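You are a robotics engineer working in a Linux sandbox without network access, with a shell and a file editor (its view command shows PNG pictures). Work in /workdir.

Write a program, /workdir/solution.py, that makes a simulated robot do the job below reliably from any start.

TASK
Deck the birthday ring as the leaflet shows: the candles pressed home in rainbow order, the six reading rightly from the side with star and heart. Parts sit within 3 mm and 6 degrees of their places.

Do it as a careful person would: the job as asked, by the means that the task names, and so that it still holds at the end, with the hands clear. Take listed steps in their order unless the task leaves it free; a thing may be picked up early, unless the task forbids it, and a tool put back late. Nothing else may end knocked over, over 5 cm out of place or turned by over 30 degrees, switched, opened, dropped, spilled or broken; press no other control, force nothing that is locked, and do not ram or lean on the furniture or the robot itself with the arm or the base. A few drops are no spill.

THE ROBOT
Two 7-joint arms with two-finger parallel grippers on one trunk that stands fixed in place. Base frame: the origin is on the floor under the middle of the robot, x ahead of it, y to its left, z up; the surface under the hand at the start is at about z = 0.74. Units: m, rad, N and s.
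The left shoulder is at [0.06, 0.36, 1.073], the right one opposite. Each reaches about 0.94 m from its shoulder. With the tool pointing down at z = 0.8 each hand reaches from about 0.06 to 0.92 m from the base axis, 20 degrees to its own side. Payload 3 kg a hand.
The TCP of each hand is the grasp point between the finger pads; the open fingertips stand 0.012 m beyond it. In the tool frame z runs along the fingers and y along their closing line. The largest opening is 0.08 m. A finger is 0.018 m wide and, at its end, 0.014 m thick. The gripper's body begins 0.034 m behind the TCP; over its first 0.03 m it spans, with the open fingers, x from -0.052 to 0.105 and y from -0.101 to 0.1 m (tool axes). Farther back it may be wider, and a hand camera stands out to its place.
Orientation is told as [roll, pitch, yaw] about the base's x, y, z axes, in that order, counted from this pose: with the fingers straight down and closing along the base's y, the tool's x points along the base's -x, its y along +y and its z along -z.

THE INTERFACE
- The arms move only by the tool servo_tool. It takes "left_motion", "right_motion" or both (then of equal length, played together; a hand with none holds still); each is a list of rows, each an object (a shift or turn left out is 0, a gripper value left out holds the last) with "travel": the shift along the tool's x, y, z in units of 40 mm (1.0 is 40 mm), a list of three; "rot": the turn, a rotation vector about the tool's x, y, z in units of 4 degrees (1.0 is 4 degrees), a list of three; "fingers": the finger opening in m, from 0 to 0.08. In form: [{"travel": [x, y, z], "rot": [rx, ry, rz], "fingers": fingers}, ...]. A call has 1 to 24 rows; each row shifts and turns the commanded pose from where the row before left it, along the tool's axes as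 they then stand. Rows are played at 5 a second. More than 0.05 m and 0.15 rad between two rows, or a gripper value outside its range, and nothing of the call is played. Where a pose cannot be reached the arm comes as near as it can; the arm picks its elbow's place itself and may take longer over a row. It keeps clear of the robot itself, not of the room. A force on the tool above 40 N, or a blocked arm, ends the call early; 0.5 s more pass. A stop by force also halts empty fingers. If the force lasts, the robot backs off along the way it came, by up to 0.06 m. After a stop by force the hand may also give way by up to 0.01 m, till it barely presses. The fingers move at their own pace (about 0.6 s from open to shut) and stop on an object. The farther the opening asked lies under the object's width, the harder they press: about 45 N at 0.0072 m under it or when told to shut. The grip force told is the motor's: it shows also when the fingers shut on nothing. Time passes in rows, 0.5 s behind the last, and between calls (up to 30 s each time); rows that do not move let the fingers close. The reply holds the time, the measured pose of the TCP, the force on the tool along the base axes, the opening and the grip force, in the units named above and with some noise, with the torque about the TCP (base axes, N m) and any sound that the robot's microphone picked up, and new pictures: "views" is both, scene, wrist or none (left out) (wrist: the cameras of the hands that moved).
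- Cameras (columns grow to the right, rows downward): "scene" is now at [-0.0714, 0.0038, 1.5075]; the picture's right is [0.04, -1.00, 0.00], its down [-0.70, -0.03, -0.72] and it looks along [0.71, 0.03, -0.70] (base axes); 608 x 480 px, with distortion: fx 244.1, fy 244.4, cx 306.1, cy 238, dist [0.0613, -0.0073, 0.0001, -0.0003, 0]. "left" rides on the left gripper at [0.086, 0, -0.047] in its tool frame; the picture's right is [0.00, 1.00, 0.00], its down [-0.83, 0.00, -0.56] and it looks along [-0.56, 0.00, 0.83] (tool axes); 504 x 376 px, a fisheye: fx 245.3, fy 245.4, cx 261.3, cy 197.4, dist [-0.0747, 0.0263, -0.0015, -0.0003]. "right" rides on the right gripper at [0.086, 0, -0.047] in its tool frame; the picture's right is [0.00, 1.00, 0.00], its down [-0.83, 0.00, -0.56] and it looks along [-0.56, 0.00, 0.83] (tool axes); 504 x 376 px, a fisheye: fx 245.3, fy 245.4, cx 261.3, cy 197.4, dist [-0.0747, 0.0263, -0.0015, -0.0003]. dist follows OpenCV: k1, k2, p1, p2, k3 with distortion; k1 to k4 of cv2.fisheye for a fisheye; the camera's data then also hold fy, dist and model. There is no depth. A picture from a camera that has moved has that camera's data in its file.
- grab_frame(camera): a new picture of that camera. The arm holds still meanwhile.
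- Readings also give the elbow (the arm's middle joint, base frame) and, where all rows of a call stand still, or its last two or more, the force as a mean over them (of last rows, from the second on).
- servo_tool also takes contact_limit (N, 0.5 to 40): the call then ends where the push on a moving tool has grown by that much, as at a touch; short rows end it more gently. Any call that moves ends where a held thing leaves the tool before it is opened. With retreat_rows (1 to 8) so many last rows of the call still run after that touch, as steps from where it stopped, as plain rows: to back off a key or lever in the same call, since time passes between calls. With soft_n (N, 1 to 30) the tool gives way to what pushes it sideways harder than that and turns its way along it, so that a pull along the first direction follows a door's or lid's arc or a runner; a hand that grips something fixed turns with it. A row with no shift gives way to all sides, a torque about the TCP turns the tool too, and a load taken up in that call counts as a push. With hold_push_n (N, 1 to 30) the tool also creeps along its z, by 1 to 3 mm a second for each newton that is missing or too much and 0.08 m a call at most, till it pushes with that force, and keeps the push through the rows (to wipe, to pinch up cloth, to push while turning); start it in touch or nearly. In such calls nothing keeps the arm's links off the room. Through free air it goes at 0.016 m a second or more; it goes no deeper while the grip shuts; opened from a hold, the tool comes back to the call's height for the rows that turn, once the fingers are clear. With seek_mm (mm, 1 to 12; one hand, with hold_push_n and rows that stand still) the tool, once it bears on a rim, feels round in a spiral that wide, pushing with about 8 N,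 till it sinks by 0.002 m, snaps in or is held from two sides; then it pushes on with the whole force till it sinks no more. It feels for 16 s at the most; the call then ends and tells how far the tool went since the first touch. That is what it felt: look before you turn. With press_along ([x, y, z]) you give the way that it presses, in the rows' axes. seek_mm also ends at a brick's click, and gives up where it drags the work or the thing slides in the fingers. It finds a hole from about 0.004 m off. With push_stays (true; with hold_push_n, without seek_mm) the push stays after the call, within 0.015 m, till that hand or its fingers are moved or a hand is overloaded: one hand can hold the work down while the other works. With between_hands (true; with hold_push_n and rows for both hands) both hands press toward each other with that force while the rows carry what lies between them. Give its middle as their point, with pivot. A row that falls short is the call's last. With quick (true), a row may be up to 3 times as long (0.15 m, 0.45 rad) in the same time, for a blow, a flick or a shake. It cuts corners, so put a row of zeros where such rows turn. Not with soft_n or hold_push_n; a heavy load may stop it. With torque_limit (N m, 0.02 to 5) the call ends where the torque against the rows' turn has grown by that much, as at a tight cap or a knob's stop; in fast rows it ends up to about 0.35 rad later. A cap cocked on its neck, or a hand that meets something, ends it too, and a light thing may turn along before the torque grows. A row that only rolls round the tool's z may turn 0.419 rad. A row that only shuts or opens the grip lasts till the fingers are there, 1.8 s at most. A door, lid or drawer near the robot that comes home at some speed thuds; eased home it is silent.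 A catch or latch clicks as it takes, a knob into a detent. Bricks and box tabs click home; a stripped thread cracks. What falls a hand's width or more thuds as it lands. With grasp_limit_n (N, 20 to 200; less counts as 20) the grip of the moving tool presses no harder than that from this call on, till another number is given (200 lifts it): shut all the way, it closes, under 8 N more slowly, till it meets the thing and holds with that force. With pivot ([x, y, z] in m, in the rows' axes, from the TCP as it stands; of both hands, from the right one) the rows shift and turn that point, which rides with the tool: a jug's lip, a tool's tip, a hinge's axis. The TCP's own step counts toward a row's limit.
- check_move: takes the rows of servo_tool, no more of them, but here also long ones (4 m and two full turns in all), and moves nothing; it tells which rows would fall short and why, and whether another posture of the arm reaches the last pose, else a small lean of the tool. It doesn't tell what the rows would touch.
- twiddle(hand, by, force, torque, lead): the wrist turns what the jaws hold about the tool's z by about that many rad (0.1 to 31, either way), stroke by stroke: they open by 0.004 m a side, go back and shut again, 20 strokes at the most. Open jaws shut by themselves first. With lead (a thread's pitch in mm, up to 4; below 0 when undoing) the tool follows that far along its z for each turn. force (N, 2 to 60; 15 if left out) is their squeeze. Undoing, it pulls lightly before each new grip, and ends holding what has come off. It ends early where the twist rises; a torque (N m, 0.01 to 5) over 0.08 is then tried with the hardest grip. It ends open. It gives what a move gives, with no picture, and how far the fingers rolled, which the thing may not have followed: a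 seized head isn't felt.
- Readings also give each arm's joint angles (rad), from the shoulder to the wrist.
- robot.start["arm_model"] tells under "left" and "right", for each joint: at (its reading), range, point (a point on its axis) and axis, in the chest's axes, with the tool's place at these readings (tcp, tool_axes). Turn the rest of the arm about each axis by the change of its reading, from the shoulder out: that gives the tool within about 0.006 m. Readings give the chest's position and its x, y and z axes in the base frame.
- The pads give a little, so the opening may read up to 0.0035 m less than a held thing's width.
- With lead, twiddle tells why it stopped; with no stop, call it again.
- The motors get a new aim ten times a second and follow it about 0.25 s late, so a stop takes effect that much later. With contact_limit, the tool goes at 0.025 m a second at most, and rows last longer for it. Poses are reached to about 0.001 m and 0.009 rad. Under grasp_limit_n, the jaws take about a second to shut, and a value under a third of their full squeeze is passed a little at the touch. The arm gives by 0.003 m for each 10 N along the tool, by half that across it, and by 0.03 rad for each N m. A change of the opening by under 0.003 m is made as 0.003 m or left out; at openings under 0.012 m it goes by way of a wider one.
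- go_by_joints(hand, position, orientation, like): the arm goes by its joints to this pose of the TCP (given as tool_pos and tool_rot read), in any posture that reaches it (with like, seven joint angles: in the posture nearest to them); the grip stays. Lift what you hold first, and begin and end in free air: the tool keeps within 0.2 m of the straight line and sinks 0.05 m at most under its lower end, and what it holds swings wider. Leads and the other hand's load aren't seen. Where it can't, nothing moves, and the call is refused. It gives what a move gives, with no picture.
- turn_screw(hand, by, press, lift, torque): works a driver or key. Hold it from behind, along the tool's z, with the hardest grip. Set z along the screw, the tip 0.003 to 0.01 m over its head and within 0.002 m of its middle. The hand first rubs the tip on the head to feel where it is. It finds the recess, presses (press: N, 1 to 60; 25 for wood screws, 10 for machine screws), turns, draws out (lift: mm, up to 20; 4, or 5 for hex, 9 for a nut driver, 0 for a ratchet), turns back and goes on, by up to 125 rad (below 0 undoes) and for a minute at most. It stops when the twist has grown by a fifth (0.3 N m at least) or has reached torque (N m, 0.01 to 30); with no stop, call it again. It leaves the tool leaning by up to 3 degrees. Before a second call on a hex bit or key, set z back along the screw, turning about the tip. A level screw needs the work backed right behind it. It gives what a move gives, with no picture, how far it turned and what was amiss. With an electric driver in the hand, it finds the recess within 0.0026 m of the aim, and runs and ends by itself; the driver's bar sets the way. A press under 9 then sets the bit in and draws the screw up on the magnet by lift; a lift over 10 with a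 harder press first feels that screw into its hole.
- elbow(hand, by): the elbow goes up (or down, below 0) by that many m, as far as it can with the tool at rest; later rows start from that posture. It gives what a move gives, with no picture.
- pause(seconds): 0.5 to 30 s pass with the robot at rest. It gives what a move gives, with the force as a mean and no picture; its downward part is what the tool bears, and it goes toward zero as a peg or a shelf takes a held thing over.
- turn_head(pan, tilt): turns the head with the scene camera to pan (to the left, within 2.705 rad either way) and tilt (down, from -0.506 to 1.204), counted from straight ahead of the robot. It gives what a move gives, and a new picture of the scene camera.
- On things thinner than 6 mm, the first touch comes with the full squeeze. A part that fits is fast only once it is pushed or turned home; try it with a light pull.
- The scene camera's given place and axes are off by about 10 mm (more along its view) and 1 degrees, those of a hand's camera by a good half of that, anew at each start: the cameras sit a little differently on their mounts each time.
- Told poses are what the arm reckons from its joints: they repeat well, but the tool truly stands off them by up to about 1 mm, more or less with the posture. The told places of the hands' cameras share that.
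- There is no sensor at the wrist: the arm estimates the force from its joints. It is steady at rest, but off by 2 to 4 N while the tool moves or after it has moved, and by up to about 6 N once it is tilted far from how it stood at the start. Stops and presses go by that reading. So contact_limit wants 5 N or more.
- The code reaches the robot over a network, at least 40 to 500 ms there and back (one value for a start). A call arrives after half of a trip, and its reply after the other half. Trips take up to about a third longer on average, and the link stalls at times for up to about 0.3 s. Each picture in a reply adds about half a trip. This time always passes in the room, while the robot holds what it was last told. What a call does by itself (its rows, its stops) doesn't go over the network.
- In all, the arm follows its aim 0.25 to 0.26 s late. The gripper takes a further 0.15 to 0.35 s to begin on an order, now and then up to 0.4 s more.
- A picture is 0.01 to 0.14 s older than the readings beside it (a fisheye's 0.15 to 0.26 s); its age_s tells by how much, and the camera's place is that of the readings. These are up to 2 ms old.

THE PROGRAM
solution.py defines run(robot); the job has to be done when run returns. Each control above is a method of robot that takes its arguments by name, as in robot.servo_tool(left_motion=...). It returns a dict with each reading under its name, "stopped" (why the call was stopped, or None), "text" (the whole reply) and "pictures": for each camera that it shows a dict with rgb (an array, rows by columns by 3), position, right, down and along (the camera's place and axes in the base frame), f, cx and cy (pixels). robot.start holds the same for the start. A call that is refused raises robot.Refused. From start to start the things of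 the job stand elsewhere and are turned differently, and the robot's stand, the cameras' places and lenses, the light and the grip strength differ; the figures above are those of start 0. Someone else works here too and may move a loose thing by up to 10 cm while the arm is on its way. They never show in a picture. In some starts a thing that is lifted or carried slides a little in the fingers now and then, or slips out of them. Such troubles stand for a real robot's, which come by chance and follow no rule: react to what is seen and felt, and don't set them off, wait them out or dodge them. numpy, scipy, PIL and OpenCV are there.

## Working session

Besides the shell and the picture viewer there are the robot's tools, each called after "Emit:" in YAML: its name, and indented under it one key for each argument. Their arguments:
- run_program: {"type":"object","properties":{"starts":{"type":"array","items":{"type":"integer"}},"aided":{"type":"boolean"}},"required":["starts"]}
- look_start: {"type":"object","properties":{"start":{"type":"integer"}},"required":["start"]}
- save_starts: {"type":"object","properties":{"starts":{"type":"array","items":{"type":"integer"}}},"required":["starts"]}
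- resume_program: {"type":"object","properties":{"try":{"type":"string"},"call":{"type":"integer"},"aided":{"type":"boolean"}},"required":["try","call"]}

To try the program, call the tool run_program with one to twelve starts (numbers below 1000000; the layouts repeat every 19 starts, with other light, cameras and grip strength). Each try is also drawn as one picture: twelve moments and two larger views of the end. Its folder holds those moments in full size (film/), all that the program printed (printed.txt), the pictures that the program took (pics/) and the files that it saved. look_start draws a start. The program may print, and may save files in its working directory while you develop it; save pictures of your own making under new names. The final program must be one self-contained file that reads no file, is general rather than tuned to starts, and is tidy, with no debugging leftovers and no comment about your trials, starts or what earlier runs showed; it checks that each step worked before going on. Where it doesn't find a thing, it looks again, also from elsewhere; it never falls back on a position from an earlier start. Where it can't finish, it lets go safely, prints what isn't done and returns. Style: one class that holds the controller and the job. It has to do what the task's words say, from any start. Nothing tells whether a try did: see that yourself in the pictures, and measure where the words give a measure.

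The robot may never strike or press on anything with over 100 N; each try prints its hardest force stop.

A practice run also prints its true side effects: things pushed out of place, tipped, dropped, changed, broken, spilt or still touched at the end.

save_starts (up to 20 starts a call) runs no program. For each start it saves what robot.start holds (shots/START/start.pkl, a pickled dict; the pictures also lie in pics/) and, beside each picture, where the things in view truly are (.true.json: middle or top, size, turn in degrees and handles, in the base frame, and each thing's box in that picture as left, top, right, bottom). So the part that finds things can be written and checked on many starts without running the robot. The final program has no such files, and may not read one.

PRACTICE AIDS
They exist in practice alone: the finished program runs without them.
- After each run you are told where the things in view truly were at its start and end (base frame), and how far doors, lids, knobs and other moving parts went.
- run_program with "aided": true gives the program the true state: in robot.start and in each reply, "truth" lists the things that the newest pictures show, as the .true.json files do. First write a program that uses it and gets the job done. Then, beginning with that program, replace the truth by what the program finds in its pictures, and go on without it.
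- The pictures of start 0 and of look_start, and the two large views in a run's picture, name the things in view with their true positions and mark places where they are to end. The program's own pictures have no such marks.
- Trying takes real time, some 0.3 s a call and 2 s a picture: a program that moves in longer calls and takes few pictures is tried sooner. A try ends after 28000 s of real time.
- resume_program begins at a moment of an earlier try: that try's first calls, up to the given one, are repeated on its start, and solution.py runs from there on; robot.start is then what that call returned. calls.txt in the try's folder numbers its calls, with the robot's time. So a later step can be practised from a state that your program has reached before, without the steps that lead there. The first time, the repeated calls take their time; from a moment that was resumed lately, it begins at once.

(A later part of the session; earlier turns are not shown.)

```bash
cd /workdir && cat dev/p5_job.py
```

```text
class RingDecker:
    """Moves the robot, keeps track of where things are, and does the job step by step."""

    def __init__(self, robot):
        self.robot = robot
        self.state = robot.start
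        self.hand = None  # the hand at work; the other one is parked
        self.mounts = {}  # each hand camera's mounting error, once measured
        self.ring = None
        self.leaflet = None
        self.stands = []
        self.bare_spots = []
        self.origins = {}  # where each part stood in its stand
        self.failures = []  # hands and tool poses that didn't work out
        self.parts = {}  # the pose of each part that has been found
        self.close_views = {}  # of the parts that have fallen
        self.seats = {}  # the poses, in the ring's frame, of those that stand in the ring
        self.held = None  # the held part's pose in the tool's frame
        self.tries = dict.fromkeys(PLACES, 0)
        self.snaps = 0
        self.pressed = set()  # the candles that were heard to snap home

    # ---------------------------------------------------------------- moving

    @property
    def tool(self):
        pose = pose_at(self.state[f"{self.hand}_tool_pos"])
        pose[:3, :3] = Rotation.from_euler("xyz", self.state[f"{self.hand}_tool_rot"]).as_matrix()
        return pose @ FINGERS_DOWN

    @property
    def width(self):
        return self.state[f"{self.hand}_width"]

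    @property
    def holding(self):
        return self.held is not None and self.width > 0.004

    def play(self, rows, **options):
        """Plays rows on the working hand; tells whether they ran to their end."""
        for first in range(0, len(rows), 24):
            motion = {f"{self.hand}_motion": rows[first:first + 24]}
            self.state = self.robot.servo_tool(**motion, **options)
            self.snaps += "snap" in self.state["text"]
            if self.state["stopped"]:
                return False
        return True

    def fingers(self, opening, **options):
        self.play([{"fingers": opening}] + [{"travel": [0, 0, 0]}] * 2, **options)

    def grip(self, name):
        """Shuts hard on a candle, which must be pushed, and gently on a figure, which else clings."""
        self.fingers(0.0, grasp_limit_n=200 if name in CANDLES else 20)

    def move(self, goal, step=0.04, **options):
        return self.play(rows_along([self.tool] + way_between(self.hand, self.tool, goal, step)),
                         **options)

    def settle(self, goal, tolerance=0.0006):
        """Corrects what a move has left between the tool and its goal."""
        for _ in range(4):
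            if distance(self.tool, goal) < tolerance:
                break
            if not self.move(goal, 0.01):
                return False
        return distance(self.tool, goal) < 0.005

    def travel(self, goal, opening=None):
        """Goes up, across and down to the goal, drawing the arm in where reach or room is short."""
        start, end = raised(self.tool), raised(goal)
        leaflet = np.zeros((0, 4)) if self.leaflet is None else leaflet_balls(self.leaflet)
        for back in np.arange(0, 0.21, 0.04):
            stops = [self.tool, start, self.drawn_in(start, back), self.drawn_in(end, back), end, goal]
            legs = [way_between(self.hand, a, b) if not np.allclose(a, b) else []
                    for a, b in zip(stops, stops[1:])]
            if all(arm_state(self.hand, pose)[0] < STRETCH and clearance(pose, 0.08, leaflet) > 0.015
                   for pose in legs[2][:-1]):
                break
        rows = rows_along(stops[:1] + sum(legs, []))
        if opening is not None and rows:
            rows[min(len(legs[0]), len(rows) - 1)]["fingers"] = opening
        return self.play(rows) and self.settle(goal, 0.004)

    def drawn_in(self, pose, by):
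        return shifted(pose, circle(-by, 1, bearing(self.hand, pose[:3, 3]))[0])

    def park(self):
        """Takes the working hand out to its side, clear of the other one and of the head's view."""
        if self.hand is not None:
            side = SIDE[self.hand]
            self.travel(tool_pose([0.36, side * 0.56, 1.06], side * 0.3), 0.08)

    def use(self, hand):
        if hand != self.hand:
            self.park()
            self.hand = hand
        if hand not in self.mounts:
            self.calibrate()

    def push_down(self, depth, force):
        """Goes straight down by that much, or until the push has grown to that force."""
        return self.move(shifted(self.tool, [0, 0, -depth]), 0.002, contact_limit=force)

    def ease(self):
        """Takes back what push is left, so that the hand stays put when it lets go."""
        for _ in range(3):
            push = self.state[f"{self.hand}_wrist_force"][2]
            if push < 6:
                break
            self.move(shifted(self.tool, [0, 0, (push - 2) / ARM_STIFFNESS]))

    # ---------------------------------------------------------------- seeing

    def look(self):
        self.play([{"travel": [0, 0, 0]}], views="wrist")
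        return make_view(self.state["pictures"][self.hand], self.mounts.get(self.hand, np.zeros(6)))

    def look_at(self, spot, turn=0.0, tilt=0.0):
        """A view of a spot from travel height, turned from the arm's own bearing by `turn`."""
        heading = bearing(self.hand, spot) + SIDE[self.hand] * turn
        back = circle(0.04 + 0.25 * tilt, 1, heading)[0]
        pose = tool_pose([*(spot - back)[:2], TRAVEL_HEIGHT], heading, tilt)
        leaflet = leaflet_balls(self.leaflet)
        for _ in range(40):
            if arm_state(self.hand, pose)[0] < 0.69 and clearance(pose, 0.08, leaflet) > 0.035:
                break
            pose = self.drawn_in(pose, 0.01)
        self.travel(pose, 0.08)
        return self.look()

    def overview(self):
        """Parks the hand, and gives the head camera's view with the ring's rough pose in it."""
        self.park()
        for pan in (None, 0.25, -0.25, 0.0):
            reply = (self.robot.grab_frame(camera="scene") if pan is None
                     else self.robot.turn_head(pan=pan, tilt=0.8))
            view = make_view(reply["pictures"]["scene"], np.zeros(6))
            ring, met = refine([view], "ring", None, search_ring(view),
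                               [0.02, 0.02, 0.02, 1e-3, 1e-3, 0.1], reaches=(3, 2, 2))
            if met > 0.35:
                view.pose = shifted(view.pose, [0, 0, RING_TOP - ring[2, 3]])
                return view, ring
        raise RuntimeError("the ring can't be seen")

    def set_ring(self, seen):
        self.ring = pose_at([*seen[:2, 3], RING_TOP], yaw_of(seen))
        for name, seat in self.seats.items():
            self.parts[name] = self.ring @ seat

    def fit_ring(self, view, anywhere=True):
        """The ring's pose as this view shows it, or None; may look all over, should it have moved."""
        level = [0.003, 0.005, 0.005] if self.hand in self.mounts else [0.02, 0.02, 0.02]
        slack = [0.01, 0.01, *level, 0.1]
        pose, met = refine([view], "ring", None, self.ring, slack, reaches=(12, 6, 3, 2))
        if anywhere and met < 0.7:
            other = refine([view], "ring", None, search_ring(view), slack)
            if places_met(view, other[0]) > 1.15 * places_met(view, pose) + 5:
                pose, met = other
        return pose if met > (0.45 if anywhere else 0.3) and places_met(view, pose) > 25 else None

    def review_ring(self):
        ring = self.fit_ring(self.look_at(self.ring[:3, 3]))
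        self.set_ring(self.overview()[1] if ring is None else ring)

    def calibrate(self):
        """Measures how the working hand's camera sits, from views of the ring from several sides."""
        for attempt in range(3):
            views = [self.look_at(self.ring[:3, 3], turn + 0.15 * attempt, tilt)
                     for turn, tilt in ((-1.4, 0), (-0.3, 0.35), (0.3, -0.12), (1.2, 0))]
            poses = [self.fit_ring(view) for view in views]
            if all(pose is not None for pose in poses):
                mount, ring, errors = fit_mount(views, poses)
                if max(errors) < 1.5:
                    self.mounts[self.hand] = mount
                    self.set_ring(ring)
                    self.leaflet = fit_leaflet(views, self.leaflet)
                    return
            self.set_ring(self.overview()[1])
        raise RuntimeError(f"the {self.hand} camera can't be measured against the ring")

    def sift(self, name, views):
        """The views without the parts of the other kind, some of which are alike in colour."""
        others = {other: pose for other, pose in self.parts.items()
                  if (other in CANDLES) != (name in CANDLES)}
        return [without(view, others) for view in views]

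    def note(self, name, seen, close_views=None):
        """Takes note of a part's sighting; tells whether there was one."""
        if seen.score > 0:
            self.parts[name], self.close_views[name] = seen.pose, close_views
            self.seats.pop(name, None)
            if not fallen(seen.pose) and any(distance(seen.pose, self.ring @ place_of(place)) < 0.006
                                             for place in PLACES):
                self.seats[name] = np.linalg.inv(self.ring) @ seen.pose
        return seen.score > 0

    def locate(self, name, views):
        """Finds a part that stands in a known hole in these views, and any other in further ones."""
        views = self.sift(name, views)
        standing = search_standing(views, name, standing_postures(name))
        holes = [*self.origins.values(), *(self.ring @ place_of(place) for place in PLACES)]
        expected = not self.origins or any(distance(standing.pose, hole) < 0.003 for hole in holes)
        if expected and self.note(name, standing):
            return True
        spots = colour_spots(views, name)
        if not spots or distance(pose_at(spots[0]), shifted(self.tool, [0, 0, -0.18])) > 0.2:
            return False
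        views = self.sift(name, [self.look_at(spots[0], turn, tilt)
                                 for turn, tilt in ((-1.2, -0.2), (0, 0.35), (1.2, -0.2))])
        standing = search_standing(views, name, standing_postures(name))
        loose = search_loose(views, name, (colour_spots(views, name) or spots)[0])
        if loose.score > standing.score + 0.1:
            return self.note(name, loose, views)
        return self.note(name, standing)

    def guess_spots(self, names, views, count=1):
        return [spot for name in names for spot in colour_spots(self.sift(name, views), name)[:count]]

    def search_spot(self, spot, missing):
        """Views a spot from two sides, notes what is there, and gives what is still missing."""
        self.use(min(HANDS, key=lambda hand: np.linalg.norm(spot - SHOULDERS[hand])
                     - 0.12 * (hand == self.hand)))
        views = [self.look_at(spot, turn) for turn in (0.7, -0.7)]
        ring = self.fit_ring(views[1])
        if ring is not None and distance(ring, self.tool) < 0.25:
            self.set_ring(ring)
        for name, pose in list(self.parts.items()):
            if (name not in self.seats and self.close_views.get(name) is None
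                    and distance(pose, pose_at(spot)) < 0.2):
                self.note(name, search_standing(self.sift(name, views), name, standing_postures(name)))
        return views, [name for name in missing if not self.locate(name, views)]

    def find(self, names, spots):
        """Looks closely at the spots, then all over the table; tells whether all parts were found."""
        missing = list(names)
        for name in missing:
            self.parts.pop(name, None)
            self.seats.pop(name, None)
        sweep = [np.array([x, y, TABLE]) for y in (0.45, 0.15, -0.15, -0.45) for x in (0.75, 0.42)]
        spots, visited, asked_head = list(spots), [], False
        while missing and len(visited) < 16:
            if not spots and not asked_head:
                spots, asked_head = self.guess_spots(missing, self.overview()[:1], 2), True
                visited.clear()
            if not spots and not sweep:
                break
            spot = (spots or sweep).pop(0)
            if all(np.linalg.norm((spot - other)[:2]) > 0.04 for other in visited):
                visited.append(spot)
                views, missing = self.search_spot(spot, missing)
                spots = self.guess_spots(missing[:1], views) + spots
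        return not missing

    def track_held(self, name, view, anywhere=True):
        """Measures the part in the fingers again; gives how far its foot has moved, or None."""
        slides = np.arange(0, 0.037, 0.002) if anywhere else (0,)
        held, met = fit_held(view, name, self.tool, self.held, 0.0006, slides)
        if not self.holding or met < 0.3:
            return None
        before, self.held = self.held, held
        return distance(held, before)

    def shows_seated(self, name, view):
        """Whether a view shows the part at its seat in the ring."""
        ring = self.fit_ring(view)
        if ring is None:
            return False
        self.set_ring(ring)
        due, spin = ring @ self.seats[name], 0.1 if name in FIGURES else 1e-4
        pose, met = refine([view], name, SEATED_SHAPES[name], due,
                           [0.001, 0.001, 0.005, 0.05, 0.05, spin])
        return met > 0.3 and agrees(name, pose, due)

    # ---------------------------------------------------------------- handling one part

    def scene(self, name, squeeze):
        """What a plan for that part must heed; the margin from the leaflet is less by `squeeze`."""
        others = [part_balls(other, pose) for other, pose in self.parts.items() if other != name]
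        balls = np.vstack([ring_balls(self.ring), leaflet_balls(self.leaflet) - [0, 0, 0, squeeze],
                           *self.stands, *others])
        return SimpleNamespace(ring=self.ring, balls=balls, failures=self.failures)

    def stages(self, name):
        """Where a part may be set down: if fallen, on the cloth or in a stand; then in the ring."""
        def free(hole):
            return all(distance(hole, pose) > 0.02 for pose in self.parts.values())

        kind = CANDLES if name in CANDLES else FIGURES
        places = [(place, seats_at(place, self.ring)) for place in kind
                  if place != name and free(self.ring @ place_of(place))]
        if not fallen(self.parts[name]):
            return [places]
        rests = [(None, lying_poses(name, spot, heading))
                 for spot in self.bare_spots for heading in np.radians(np.arange(0, 360, 45))]
        holes = [(None, [self.origins[other] @ turn for turn in symmetries(kind[-1])])
                 for other in kind if free(self.origins[other])]
        return [rests, holes, places]

    def plan(self, name):
        """The next transfer of a part: home, or to a stop from where home is easier."""
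        for squeeze in (0, 0.004, 0.008, 0.012):
            plan = plan_route(name, self.parts[name], self.stages(name), self.scene(name, squeeze))
            plan.squeeze = squeeze
            if plan.cost < np.inf:
                break
        return plan

    def let_go(self, opening, name=None):
        """Opens the fingers and lifts them; sets a figure straight that a pad has pulled aslant."""
        self.ease()
        standing = (name in FIGURES and self.holding and not fallen(self.tool @ self.held)
                    and not by_edges(name, np.linalg.inv(self.held)))
        self.fingers(opening)
        for _ in range(3 * standing):
            if stands_upright(self.look(), name, self.tool @ self.held):
                break
            self.grip(name)
            self.fingers(opening)
        self.held = None
        self.move(above_parts(self.tool, opening), 0.015)

    def reach_for(self, name, plan):
        """Brings the open fingers round the part, after a last look; gives its pose, or None."""
        planned, close_views = self.parts[name], self.close_views.get(name)
        if not self.travel(above_parts(planned @ plan.grip, plan.opening), plan.opening):
            return None
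        views = self.sift(name, [self.look()])
        seen = (fit_loose(close_views + views, name, planned) if close_views
                else search_standing(views, name, [planned]))
        if not self.note(name, seen):
            return None
        pose = nearest([seen.pose @ turn for turn in symmetries(name)], planned)
        if distance(pose, planned) > 0.008 or np.linalg.norm(turn_between(pose, planned)) > 0.2:
            return None
        goal = pose @ plan.grip
        self.settle(above_parts(goal, plan.opening), 0.001)
        self.move(goal, 0.005, contact_limit=8)
        return pose if distance(self.tool, goal) < 0.004 and self.settle(goal, 0.001) else None

    def pick(self, name, plan):
        """Takes the part and lifts it to travel height; tells whether it is firmly in the fingers."""
        self.use(plan.hand)
        pose = self.reach_for(name, plan)
        if pose is not None:
            self.grip(name)
        span = span_of(name, plan.grip)
        if pose is None or abs(self.width - span) > 0.004 + (0.05 + 0.5 * skew_of(plan.grip)) * span:
            self.failures.append((self.hand, self.parts[name] @ plan.grip))
            self.let_go(plan.opening)
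            return False
        squared = pose @ pose_at(yaw=turn_between(pose @ plan.grip, self.tool) @ plan.grip[2, :3])
        self.held = np.linalg.inv(self.tool) @ squared
        if not fallen(plan.goal):
            self.held, _ = fit_held(self.look(), name, self.tool, self.held, 0.002)
        self.parts[name] = pose = self.tool @ self.held
        self.seats.pop(name, None)
        if not fallen(pose):
            self.move(shifted(self.tool, HOVER * pose[:3, 2]), 0.007)
        self.move(raised(self.tool), 0.015)
        slid = 0.0 if fallen(plan.goal) and self.holding else self.track_held(name, self.look())
        if slid is None or slid > 0.005 + 0.005 * fallen(pose):
            self.set_down(name, pose, plan.opening)
        return self.holding

    def aim(self, name, plan, anywhere=False):
        """The tool pose at which the part hovers over its place, from a fresh look; or None."""
        view = self.look()
        self.track_held(name, view, anywhere)
        if not self.holding:
            return None
        ring = self.fit_ring(view, anywhere)
        ring = self.ring if ring is None else ring  # a tilted hand may see too little of it
        self.set_ring(ring)
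        hover = self.ring @ plan.seat
        hover[:3, 3] = carry(ring, plan.seat[:3, 3] + [0, 0, HOVER])
        return hover @ np.linalg.inv(self.held)

    def approach(self, name, plan):
        """Carries the part until it hovers over its place, following the ring if that has moved."""
        for _ in range(4):
            grip = np.linalg.inv(self.held)
            cost, goal = best_setting(self.hand, name, grip, seats_at(plan.place, self.ring),
                                      self.scene(name, plan.squeeze + 0.002))
            if cost == np.inf or not self.holding:
                return False
            plan.seat = np.linalg.inv(self.ring) @ goal
            arrived = self.travel(raised(goal @ grip))
            goal = self.aim(name, plan, anywhere=True)
            if arrived and goal is not None and np.linalg.norm((goal - self.tool)[:2, 3]) < 0.015:
                if (self.move(shifted(goal, [0, 0, 0.03]), 0.03)
                        and self.move(goal, 0.005, contact_limit=8)):
                    return True
        return False

    def lower(self, aim):
        """Lowers the part from where `aim` has it hover, trying nearby where it meets a rim."""
        for along, across in np.array(NUDGES) / 1000:
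            goal = aim()
            if goal is None or not self.holding:
                return False
            self.settle(shifted(goal, carry(pose_at(yaw=yaw_of(goal)), [along, across, 0])))
            self.push_down(HOVER - 0.003, 8)
            if goal[2, 3] - self.tool[2, 3] > HOVER - 0.008:
                return self.holding
            self.move(goal, 0.01)
        return False

    def set_down(self, name, goal, opening):
        """Sets a part that is still held on the table or in its stand, and lets go."""
        if self.holding:
            self.parts[name] = goal if fallen(goal) else pose_at(goal[:3, 3], yaw_of(goal))
            hover = shifted(self.parts[name], [0, 0, HOVER]) @ np.linalg.inv(self.held)
            self.travel(shifted(hover, [0, 0, 0.02]))
            self.lower(lambda: hover)
        self.let_go(opening, name)

    def press_held(self, name):
        """Pushes the held part to the bottom of its hole: a candle until it snaps or slides."""
        snaps, bottom = self.snaps, self.tool[2, 3] - 0.003
        for force in (15, 22, 29) if name in CANDLES else (8,):
            if self.snaps == snaps and self.tool[2, 3] > bottom - 0.005:
                self.push_down(self.tool[2, 3] - bottom + 0.003 + force / ARM_STIFFNESS, force)
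                self.ease()
        if self.snaps > snaps:
            self.pressed.add(name)

    def press_from_above(self, name):
        """Presses a candle that stands in its socket home with the tips of the shut fingers."""
        plan = self.plan(name)
        if plan.cost == np.inf:
            return
        self.use(plan.hand)
        tool = self.parts[name] @ plan.grip
        tool = shifted(tool, carry(self.parts[name], [0, 0, 0.11]) - carry(tool, [0, 0, 0.012]))
        if not (self.travel(shifted(tool, [0, 0, 0.02]), 0.0) and self.settle(tool)):
            return
        snaps = self.snaps
        for force in (20, 28, 35):
            if self.snaps == snaps:
                self.push_down(self.tool[2, 3] - tool[2, 3] + 0.018 + force / ARM_STIFFNESS, force)
        if self.snaps > snaps:
            self.pressed.add(name)
        self.move(shifted(tool, [0, 0, 0.02]), 0.015)

    def transfer(self, name, plan):
        """Picks the part up and sets it at the planned place; tells whether it now sits there."""
        if not self.pick(name, plan):
            return False
        if plan.place is None:
            self.set_down(name, plan.goal, plan.opening)
            return False
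        if not any(self.approach(name, plan) and self.lower(lambda: self.aim(name, plan))
                   for _ in range(2)):
            self.failures.append((self.hand, plan.goal @ plan.grip))
            self.set_down(name, self.parts[name], plan.opening)
            self.review_ring()
            return False
        if plan.place == name:
            self.press_held(name)
        self.let_go(plan.opening, name)
        self.seats[name] = plan.seat
        self.set_ring(self.ring)
        return self.shows_seated(name, self.look()) or name in self.pressed

    # ---------------------------------------------------------------- the job

    def is_home(self, name):
        return name in self.seats and agrees(name, self.seats[name], place_of(name), 0.006)

    def survey(self):
        for hand in HANDS:
            self.park()
            self.hand = hand
        view, ring = self.overview()
        self.set_ring(ring)
        self.leaflet = search_leaflet(view)
        self.bare_spots = bare_spots(view)
        self.calibrate()
        for group, size in STANDS.items():
            spots = self.guess_spots(group, [view], 2)
            if not self.find(group, [crowd_of(spots)] if spots else []):
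                raise RuntimeError(f"can't find the {', '.join(set(group) - set(self.parts))}")
            self.stands.append(stand_balls([self.parts[name] for name in group], size))
        self.origins = dict(self.parts)

    def next_transfer(self):
        """The part to move next, and its plan: of one step's parts, the more awkward one.

        A step is put off only while its part is lost or hemmed in.
        """
        for names in STEPS:
            plans = {name: self.plan(name) for name in names if name in self.parts
                     and not self.is_home(name) and self.tries[name] < MAX_TRIES}
            possible = [(name, plan) for name, plan in plans.items() if plan.cost < np.inf]
            if possible:
                return max(possible, key=lambda pair: round(pair[1].cost / RELAY_COST))
        return None

    def deck(self):
        for name, plan in iter(self.next_transfer, None):
            self.tries[name] += 1
            if not self.transfer(name, plan):
                self.find([name], [self.parts[name][:3, 3], self.tool[:3, 3]])
            if name in CANDLES and self.is_home(name) and name not in self.pressed:
                self.press_from_above(name)

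    def inspect(self):
        """Looks the ring over from two sides, and finds the parts that don't show at their places."""
        views = [self.look_at(self.ring[:3, 3], turn) for turn in (0.7, -0.7)]
        amiss = [name for name in PLACES
                 if name not in self.seats or not any(self.shows_seated(name, view) for view in views)]
        self.find(amiss, [self.parts[name][:3, 3] for name in amiss if name in self.parts])
        self.pressed = {name for name in self.pressed if self.is_home(name)}

    def report(self):
        astray = [name for name in PLACES if not self.is_home(name)]
        loose = [name for name in CANDLES if self.is_home(name) and name not in self.pressed]
        if astray:
            print(f"Not at its place: {', '.join(astray)}.")
        if loose:
            print(f"Not heard to snap home: {', '.join(loose)}.")
        if not astray and not loose:
            print("The ring is decked.")

    def run(self):
        try:
            self.survey()
            for _ in range(3):
                self.deck()
                self.inspect()
                if all(self.is_home(name) for name in PLACES):
                    break
        except (RuntimeError, self.robot.Refused) as trouble:
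            print(f"Stopped: {trouble}.")
            if self.holding:
                self.push_down((self.tool @ self.held)[2, 3] - TABLE, 8)
                self.let_go(0.08)
        self.park()
        self.report()


def run(robot):
    RingDecker(robot).run()
```

```bash
cd /workdir && cat dev/p2_geom.py && cat dev/debug.py && cat dev/tr.sh && ls
```

```text
def pose_at(position=(0, 0, 0), yaw=0.0):
    pose = np.eye(4)
    pose[:2, :2] = [[np.cos(yaw), -np.sin(yaw)], [np.sin(yaw), np.cos(yaw)]]
    pose[:3, 3] = position
    return pose


def twist(x):
    """The pose of a shift x[:3] and a rotation vector x[3:6]."""
    pose = pose_at(x[:3])
    pose[:3, :3] = cv2.Rodrigues(np.array(x[3:6], float))[0]
    return pose


def shifted(pose, by):
    return pose_at(by) @ pose


def carry(pose, points):
    return np.asarray(points) @ pose[:3, :3].T + pose[:3, 3]


def yaw_of(pose):
    return np.arctan2(pose[1, 0], pose[0, 0])


def lean_of(pose):
    return np.arccos(np.clip(pose[2, 2], -1, 1))


def turn_between(a, b):
    """The rotation vector from pose a to pose b, in a's axes."""
    return Rotation.from_matrix(a[:3, :3].T @ b[:3, :3]).as_rotvec()


def nearest(poses, pose):
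    """The one of these poses that is turned least from that pose."""
    return min(poses, key=lambda other: np.linalg.norm(turn_between(other, pose)))


def distance(a, b):
    return np.linalg.norm(a[:3, 3] - b[:3, 3])


def circle(radius, count, start=0.0, end=2 * np.pi, closed=False):
    angles = np.linspace(start, end, count, endpoint=closed)
    return radius * np.c_[np.cos(angles), np.sin(angles), np.zeros(count)]


def place_of(name):
    """A part's pose in the ring's frame when it is home."""
    angle = np.radians(PLACES[name])
    return pose_at([RING_PLACES * np.cos(angle), RING_PLACES * np.sin(angle), FOOT - RING_TOP])


def seats_at(place, ring):
    return [ring @ place_of(place) @ turn for turn in symmetries(place)]


def symmetries(name):
    """The turns about its own axis that leave a part looking the same."""
    count = 24 if name in CANDLES else 1 if name == "six" else 2
    return [pose_at(yaw=2 * np.pi * i / count) for i in range(count)]


def agrees(name, pose, due, within=0.003):
    """Whether a part is that near to where it is due, and turned from it by under 6 degrees."""
    turn = turn_between(nearest([due @ same for same in symmetries(name)], pose), pose)
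    turn = turn[:2] if name in CANDLES else turn
    middle = pose_at([0, 0, 0.04])
    return distance(pose @ middle, due @ middle) < within and np.linalg.norm(turn) < np.radians(6)


def fallen(pose):
    return lean_of(pose) > 0.25


def standing_postures(name):
    count = 24 // len(symmetries(name))
    return [pose_at([0, 0, FOOT], np.radians(15 * i)) for i in range(count)]


def middle_of(name):
    return np.array([0, 0, 0.056 if name == "six" else 0.046])


def half_thickness(name):
    return 0.0075 if name in CANDLES else 0.004


def lying_poses(name, spot, heading):
    """A part's poses, either side up, when it lies flat on that spot with its top toward `heading`."""
    flat = pose_at(spot + [0, 0, half_thickness(name)], heading) @ twist([0, 0, 0, 0, np.pi / 2, 0])
    return [flat @ pose_at(-middle_of(name), roll + np.pi / 2 * (name in FIGURES)) for roll in (0, np.pi)]


def shape_of(name, pose):
    return (FREE_SHAPES if fallen(pose) else SEATED_SHAPES)[name]


def candle_shape(seated):
    """What shows of a candle, as convex pieces; its profile is given as height and radius in mm."""
    foot = [(16.2, 7.5)] if seated else [(0, 4.5), (0.4, 6), (1.5, 7.1), (3, 7.5)]
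    pieces = [foot + [(35, 7.5)], [(35, 7.5), (60, 7.5)],
              [(60, 7.5), (84, 7.5), (89, 6.6), (92, 4.6), (95, 1.3)]]
    return [np.vstack([circle(radius, 24) + [0, 0, height] for height, radius in piece]) / 1000
            for piece in pieces]


def figure_shape(name):
    """The painted part of a figure, as convex pieces; its outline is given in mm."""
    def arc(x, z, radius, start, end, count):
        return circle(radius, count, np.radians(start), np.radians(end), True)[:, :2] + [x, z]

    outlines = [[(-10, 18), (10, 18), (10, 30), (-10, 30)]]
    if name == "six":
        outlines += [np.vstack([arc(0, 45, 25, a, a + 30, 4), arc(0, 45, 11, a, a + 30, 2)])
                     for a in range(0, 360, 30)]
        spine = [(-18, 45), (-17.5, 56), (-14.3, 68), (-8.3, 79), (0.3, 88.2), (12, 95)]
        dots = [arc(x, z, 7, 0, 342, 20) for x, z in spine]
        outlines += [np.vstack(pair) for pair in zip(dots, dots[1:])]
    elif name == "heart":
        half = np.vstack([arc(12, 51.3, 15, -40, 143, 16), [(0, 27), (10, 27)]])
        outlines += [half, half * [-1, 1]]
    else:
        tips, notches = arc(0, 44, 24.6, 90, 378, 5), arc(0, 44, 15, 54, 414, 6)
        outlines += [[*arc(*tips[i], 2, 30 + 72 * i, 150 + 72 * i, 4), *notches[i:i + 2], (0, 44)]
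                     for i in range(5)]
    return [np.array([(x, y, z) for y in (-4, 4) for x, z in outline]) / 1000
            for outline in outlines]


def ring_edges():
    """Points on the edges of the ring's top, the way off the wood at each, and which are rims."""
    out = circle(1, 120)
    points, ways = [out * RING_OUTER, out * RING_INNER], [out, -out]
    for name in PLACES:
        middle = place_of(name)[:3, 3] * [1, 1, 0]
        if name in CANDLES:
            points.append(middle + circle(BRASS, 28) + [0, 0, 0.0006])
            ways.append(-circle(1, 28))
        else:
            for side in (-1, 1):
                points.append([middle + [t * SLOT[0], side * SLOT[1], 0]
                               for t in np.linspace(-0.7, 0.7, 6)])
                ways.append([(0, -side, 0)] * 6)
    points = np.vstack(points)
    return points, np.vstack(ways), np.arange(len(points)) < 2 * len(out)


def chroma_tables():
    """For each material, how likely it is at each quantised chroma."""
    axis = np.linspace(-0.8, 0.8, CHROMA_BINS)
    x, y = np.meshgrid(axis, axis, indexing="ij")
    weights = {name: sum(np.exp(-((x - a) ** 2 + (y - b) ** 2) / (2 * 0.06 ** 2)) for a, b in tones)
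               for name, tones in CHROMA.items()}
    total = sum(weights.values()) + 1e-4
    tables = {name: (w / total).astype(np.float32).ravel() for name, w in weights.items()}
    tables["star"] = tables["yellow"]
    tables["painted"] = sum(tables[name] for name in PLACES if name != "star")
    return tables


FREE_SHAPES = {name: candle_shape(False) if name in CANDLES else figure_shape(name) for name in PLACES}
SEATED_SHAPES = {**FREE_SHAPES, **{name: candle_shape(True) for name in CANDLES}}
RING_POINTS, RING_WAYS, RING_RIMS = ring_edges()
LIKELIHOOD = chroma_tables()




# ---- development harness (not part of the final program)
def _install():
    import pickle, time
    out = open('trace.txt', 'w'); log = []
    def fmt(x):
        if isinstance(x, np.ndarray) and x.shape == (4, 4):
            return '<%.1f %.1f %.1f y%.1f l%.1f>' % (*(x[:3, 3] * 1000), np.degrees(yaw_of(x)), np.degrees(min(lean_of(x), np.pi - lean_of(x)) if lean_of(x) > 2.0 else lean_of(x)))
        if isinstance(x, np.ndarray): return str(np.round(x, 3).tolist()) if x.size < 8 else '[..]'
        if isinstance(x, SimpleNamespace):
            return 'view' if hasattr(x, 'rgb') else 'plan(%s %s %.1f %s)' % (getattr(x, 'hand', ''), getattr(x, 'place', ''), x.cost, fmt(getattr(x, 'grip', '')))
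        if isinstance(x, (list, tuple)): return '[' + ','.join(fmt(i) for i in x[:9]) + ']'
        if isinstance(x, (float, np.floating)): return '%.4g' % x
        return '' if callable(x) else str(x)
    depth = [0]; G = globals(); me = []
    def say(s): out.write(' ' * depth[0] + s + '\n'); out.flush()
    def wrap(name):
        f = getattr(RingDecker, name)
        def g(self, *a, **k):
            me[:] = [self]
            big = name in ('transfer', 'find', 'calibrate', 'inspect', 'lower', 'press_held', 'press_from_above', 'pick', 'approach', 'set_down', 'overview')
            if big: say('%s %s' % (name.upper(), ' '.join(fmt(i) for i in a))); depth[0] += 1
            try: r = f(self, *a, **k)
            finally:
                if big: depth[0] -= 1
            if name == 'play':
                h = self.hand; s = self.state
                if 'views' in k: log.append(dict(n=len(log), hand=h, reply=dict(s), mount=self.mounts.get(h), held=self.held, ring=self.ring, parts=dict(self.parts), leaflet=self.leaflet))
                extra = [l for l in s['text'].replace(';', '\n').split('\n') if 'heard' in l or 'reach' in l]
                say('~%d %s %s F%s w%.4f t%.0f %s %s %s' % (len(a[0]), h[0], fmt(self.tool), s[h + '_wrist_force'], self.width, s['clock'], 'pic%d' % (len(log) - 1) if 'views' in k else k or '', s['stopped'] or '', extra or ''))
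            elif name == 'track_held': say('held %s moved %s' % (fmt(self.held), fmt(r)))
            elif name == 'note': say('note %s %s %.2f %s axis %s' % (a[0], 'loose' if len(a) > 2 else '', a[1].score, fmt(a[1].pose), fmt(a[1].pose[:3, 2]) if fallen(a[1].pose) else ''))
            elif name == 'overview': say('ring %s' % fmt(r[1]))
            elif name == 'calibrate': say('mount %s ring %s leaflet %s' % (fmt(self.mounts[self.hand] * 1000), fmt(self.ring), fmt(self.leaflet)))
            else: say('%s %s -> %s' % (name, a[0] if a and isinstance(a[0], str) else '', fmt(r)))
            if name in ('approach', 'lower', 'transfer') and not r: print('!', name, a[0] if name != 'lower' else '', 't%.0f' % self.state['clock'])
            return r
        setattr(RingDecker, name, g)
    for n in 'play transfer find calibrate inspect lower press_held press_from_above pick approach set_down overview track_held note shows_seated aim plan'.split(): wrap(n)
    def wrapf(name, show):
        f = G[name]
        def g(*a, **k):
            r = f(*a, **k); s = show(a, r)
            if s: say(s)
            return r
        G[name] = g
    wrapf('refine', lambda a, r: '  fit %s %s met %.2f' % (a[1], fmt(r[0]), r[1]))
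    wrapf('stands_upright', lambda a, r: 'upright %s %s' % (a[1], r))
    wrapf('fit_mount', lambda a, r: '  mount errors %s' % fmt(r[2]))
    import os
    DROP = 0.0
    plain_move = RingDecker.move; dropped = set(); cur = []
    plain_pick = RingDecker.pick
    def pick(self, name, plan):
        cur[:] = [name]
        try: return plain_pick(self, name, plan)
        finally: cur[:] = []
    def move(self, goal, step=0.04, **k):
        if cur and step == 0.015 and self.holding and cur[0] not in dropped and goal[2, 3] > 0.95:
            dropped.add(cur[0]); rng = np.random.default_rng(int(abs(self.tool[:3, 3] @ [1e6, 3e6, 7e6])))
            if rng.random() < DROP:
                plain_move(self, shifted(self.tool, [0, 0, rng.uniform(0.015, 0.05)]), 0.015)
                plain_move(self, shifted(self.tool, [*rng.normal(0, 0.003, 2), 0.005]) @ twist([0, 0, 0, *rng.normal(0, 0.02, 3)]), 0.015)
                say('INJECT ' + cur[0]); self.fingers(0.04); self.fingers(0.0); return False
        return plain_move(self, goal, step, **k)
    RingDecker.pick, RingDecker.move = pick, move
    MOVED = False
    if MOVED:
        plain_transfer = RingDecker.transfer; count = [0]; plain_press = RingDecker.press_held
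        def transfer(self, name, plan):
            count[0] += 1; rng = np.random.default_rng(int(abs(self.tool[:3, 3] @ [1e6, 3e6, 7e6])))
            def jolt(c):
                a = rng.uniform(0, 6.28); r = rng.uniform(0.02, 0.1)
                return pose_at(c + [r * np.cos(a), r * np.sin(a), 0], rng.normal(0, 0.2)) @ pose_at(-c)
            if count[0] in (2, 7):
                m = jolt(self.ring[:3, 3]); self.set_ring(m @ self.ring); say('JOLT ring'); plan.goal = m @ plan.goal if plan.place else plan.goal
            if count[0] in (1, 4, 10):
                kind = CANDLES if name in CANDLES else FIGURES; m = jolt(self.origins[name][:3, 3]); say('JOLT stand')
                for n in kind:
                    self.origins[n] = m @ self.origins[n]
                    if n not in self.seats and n in self.parts: self.parts[n] = m @ self.parts[n]
                i = int(kind is FIGURES); self.stands[i] = np.c_[carry(m, self.stands[i][:, :3]), self.stands[i][:, 3]]
            return plain_transfer(self, name, plan)
        def press(self, name):
            if name not in ('yellow', 'purple') or self.tries[name] > 2: plain_press(self, name)
        RingDecker.transfer, RingDecker.press_held = transfer, press
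    def run(robot):
        t = time.process_time()
        try: RingDecker(robot).run()
        finally: pickle.dump(log, open('log.pkl', 'wb')); print('cpu %.0f s' % (time.process_time() - t))
    G['run'] = run
_install()
# tr.sh try t0 t1 [fits]: the trace between two robot times
awk -v a=$2 -v b=$3 -v f=$4 '{ if (match($0,/ t[0-9]+ /)) t=substr($0,RSTART+2,RLENGTH-3)+0; if (t>=a && t<=b && (f || $1!="fit")) print }' /workdir/runs/$1/trace.txt | sed "s/F\[[^]]*, \([^],]*\)\]/Fz\1/; s/the commanded pose is now the measured one//; s/{'contact_limit': \([0-9]*\)}/c\1/; s/  */ /g" | cut -c1-${W:-170}
__pycache__
dev
pics
runs
shots
solution.py
start0
v
```

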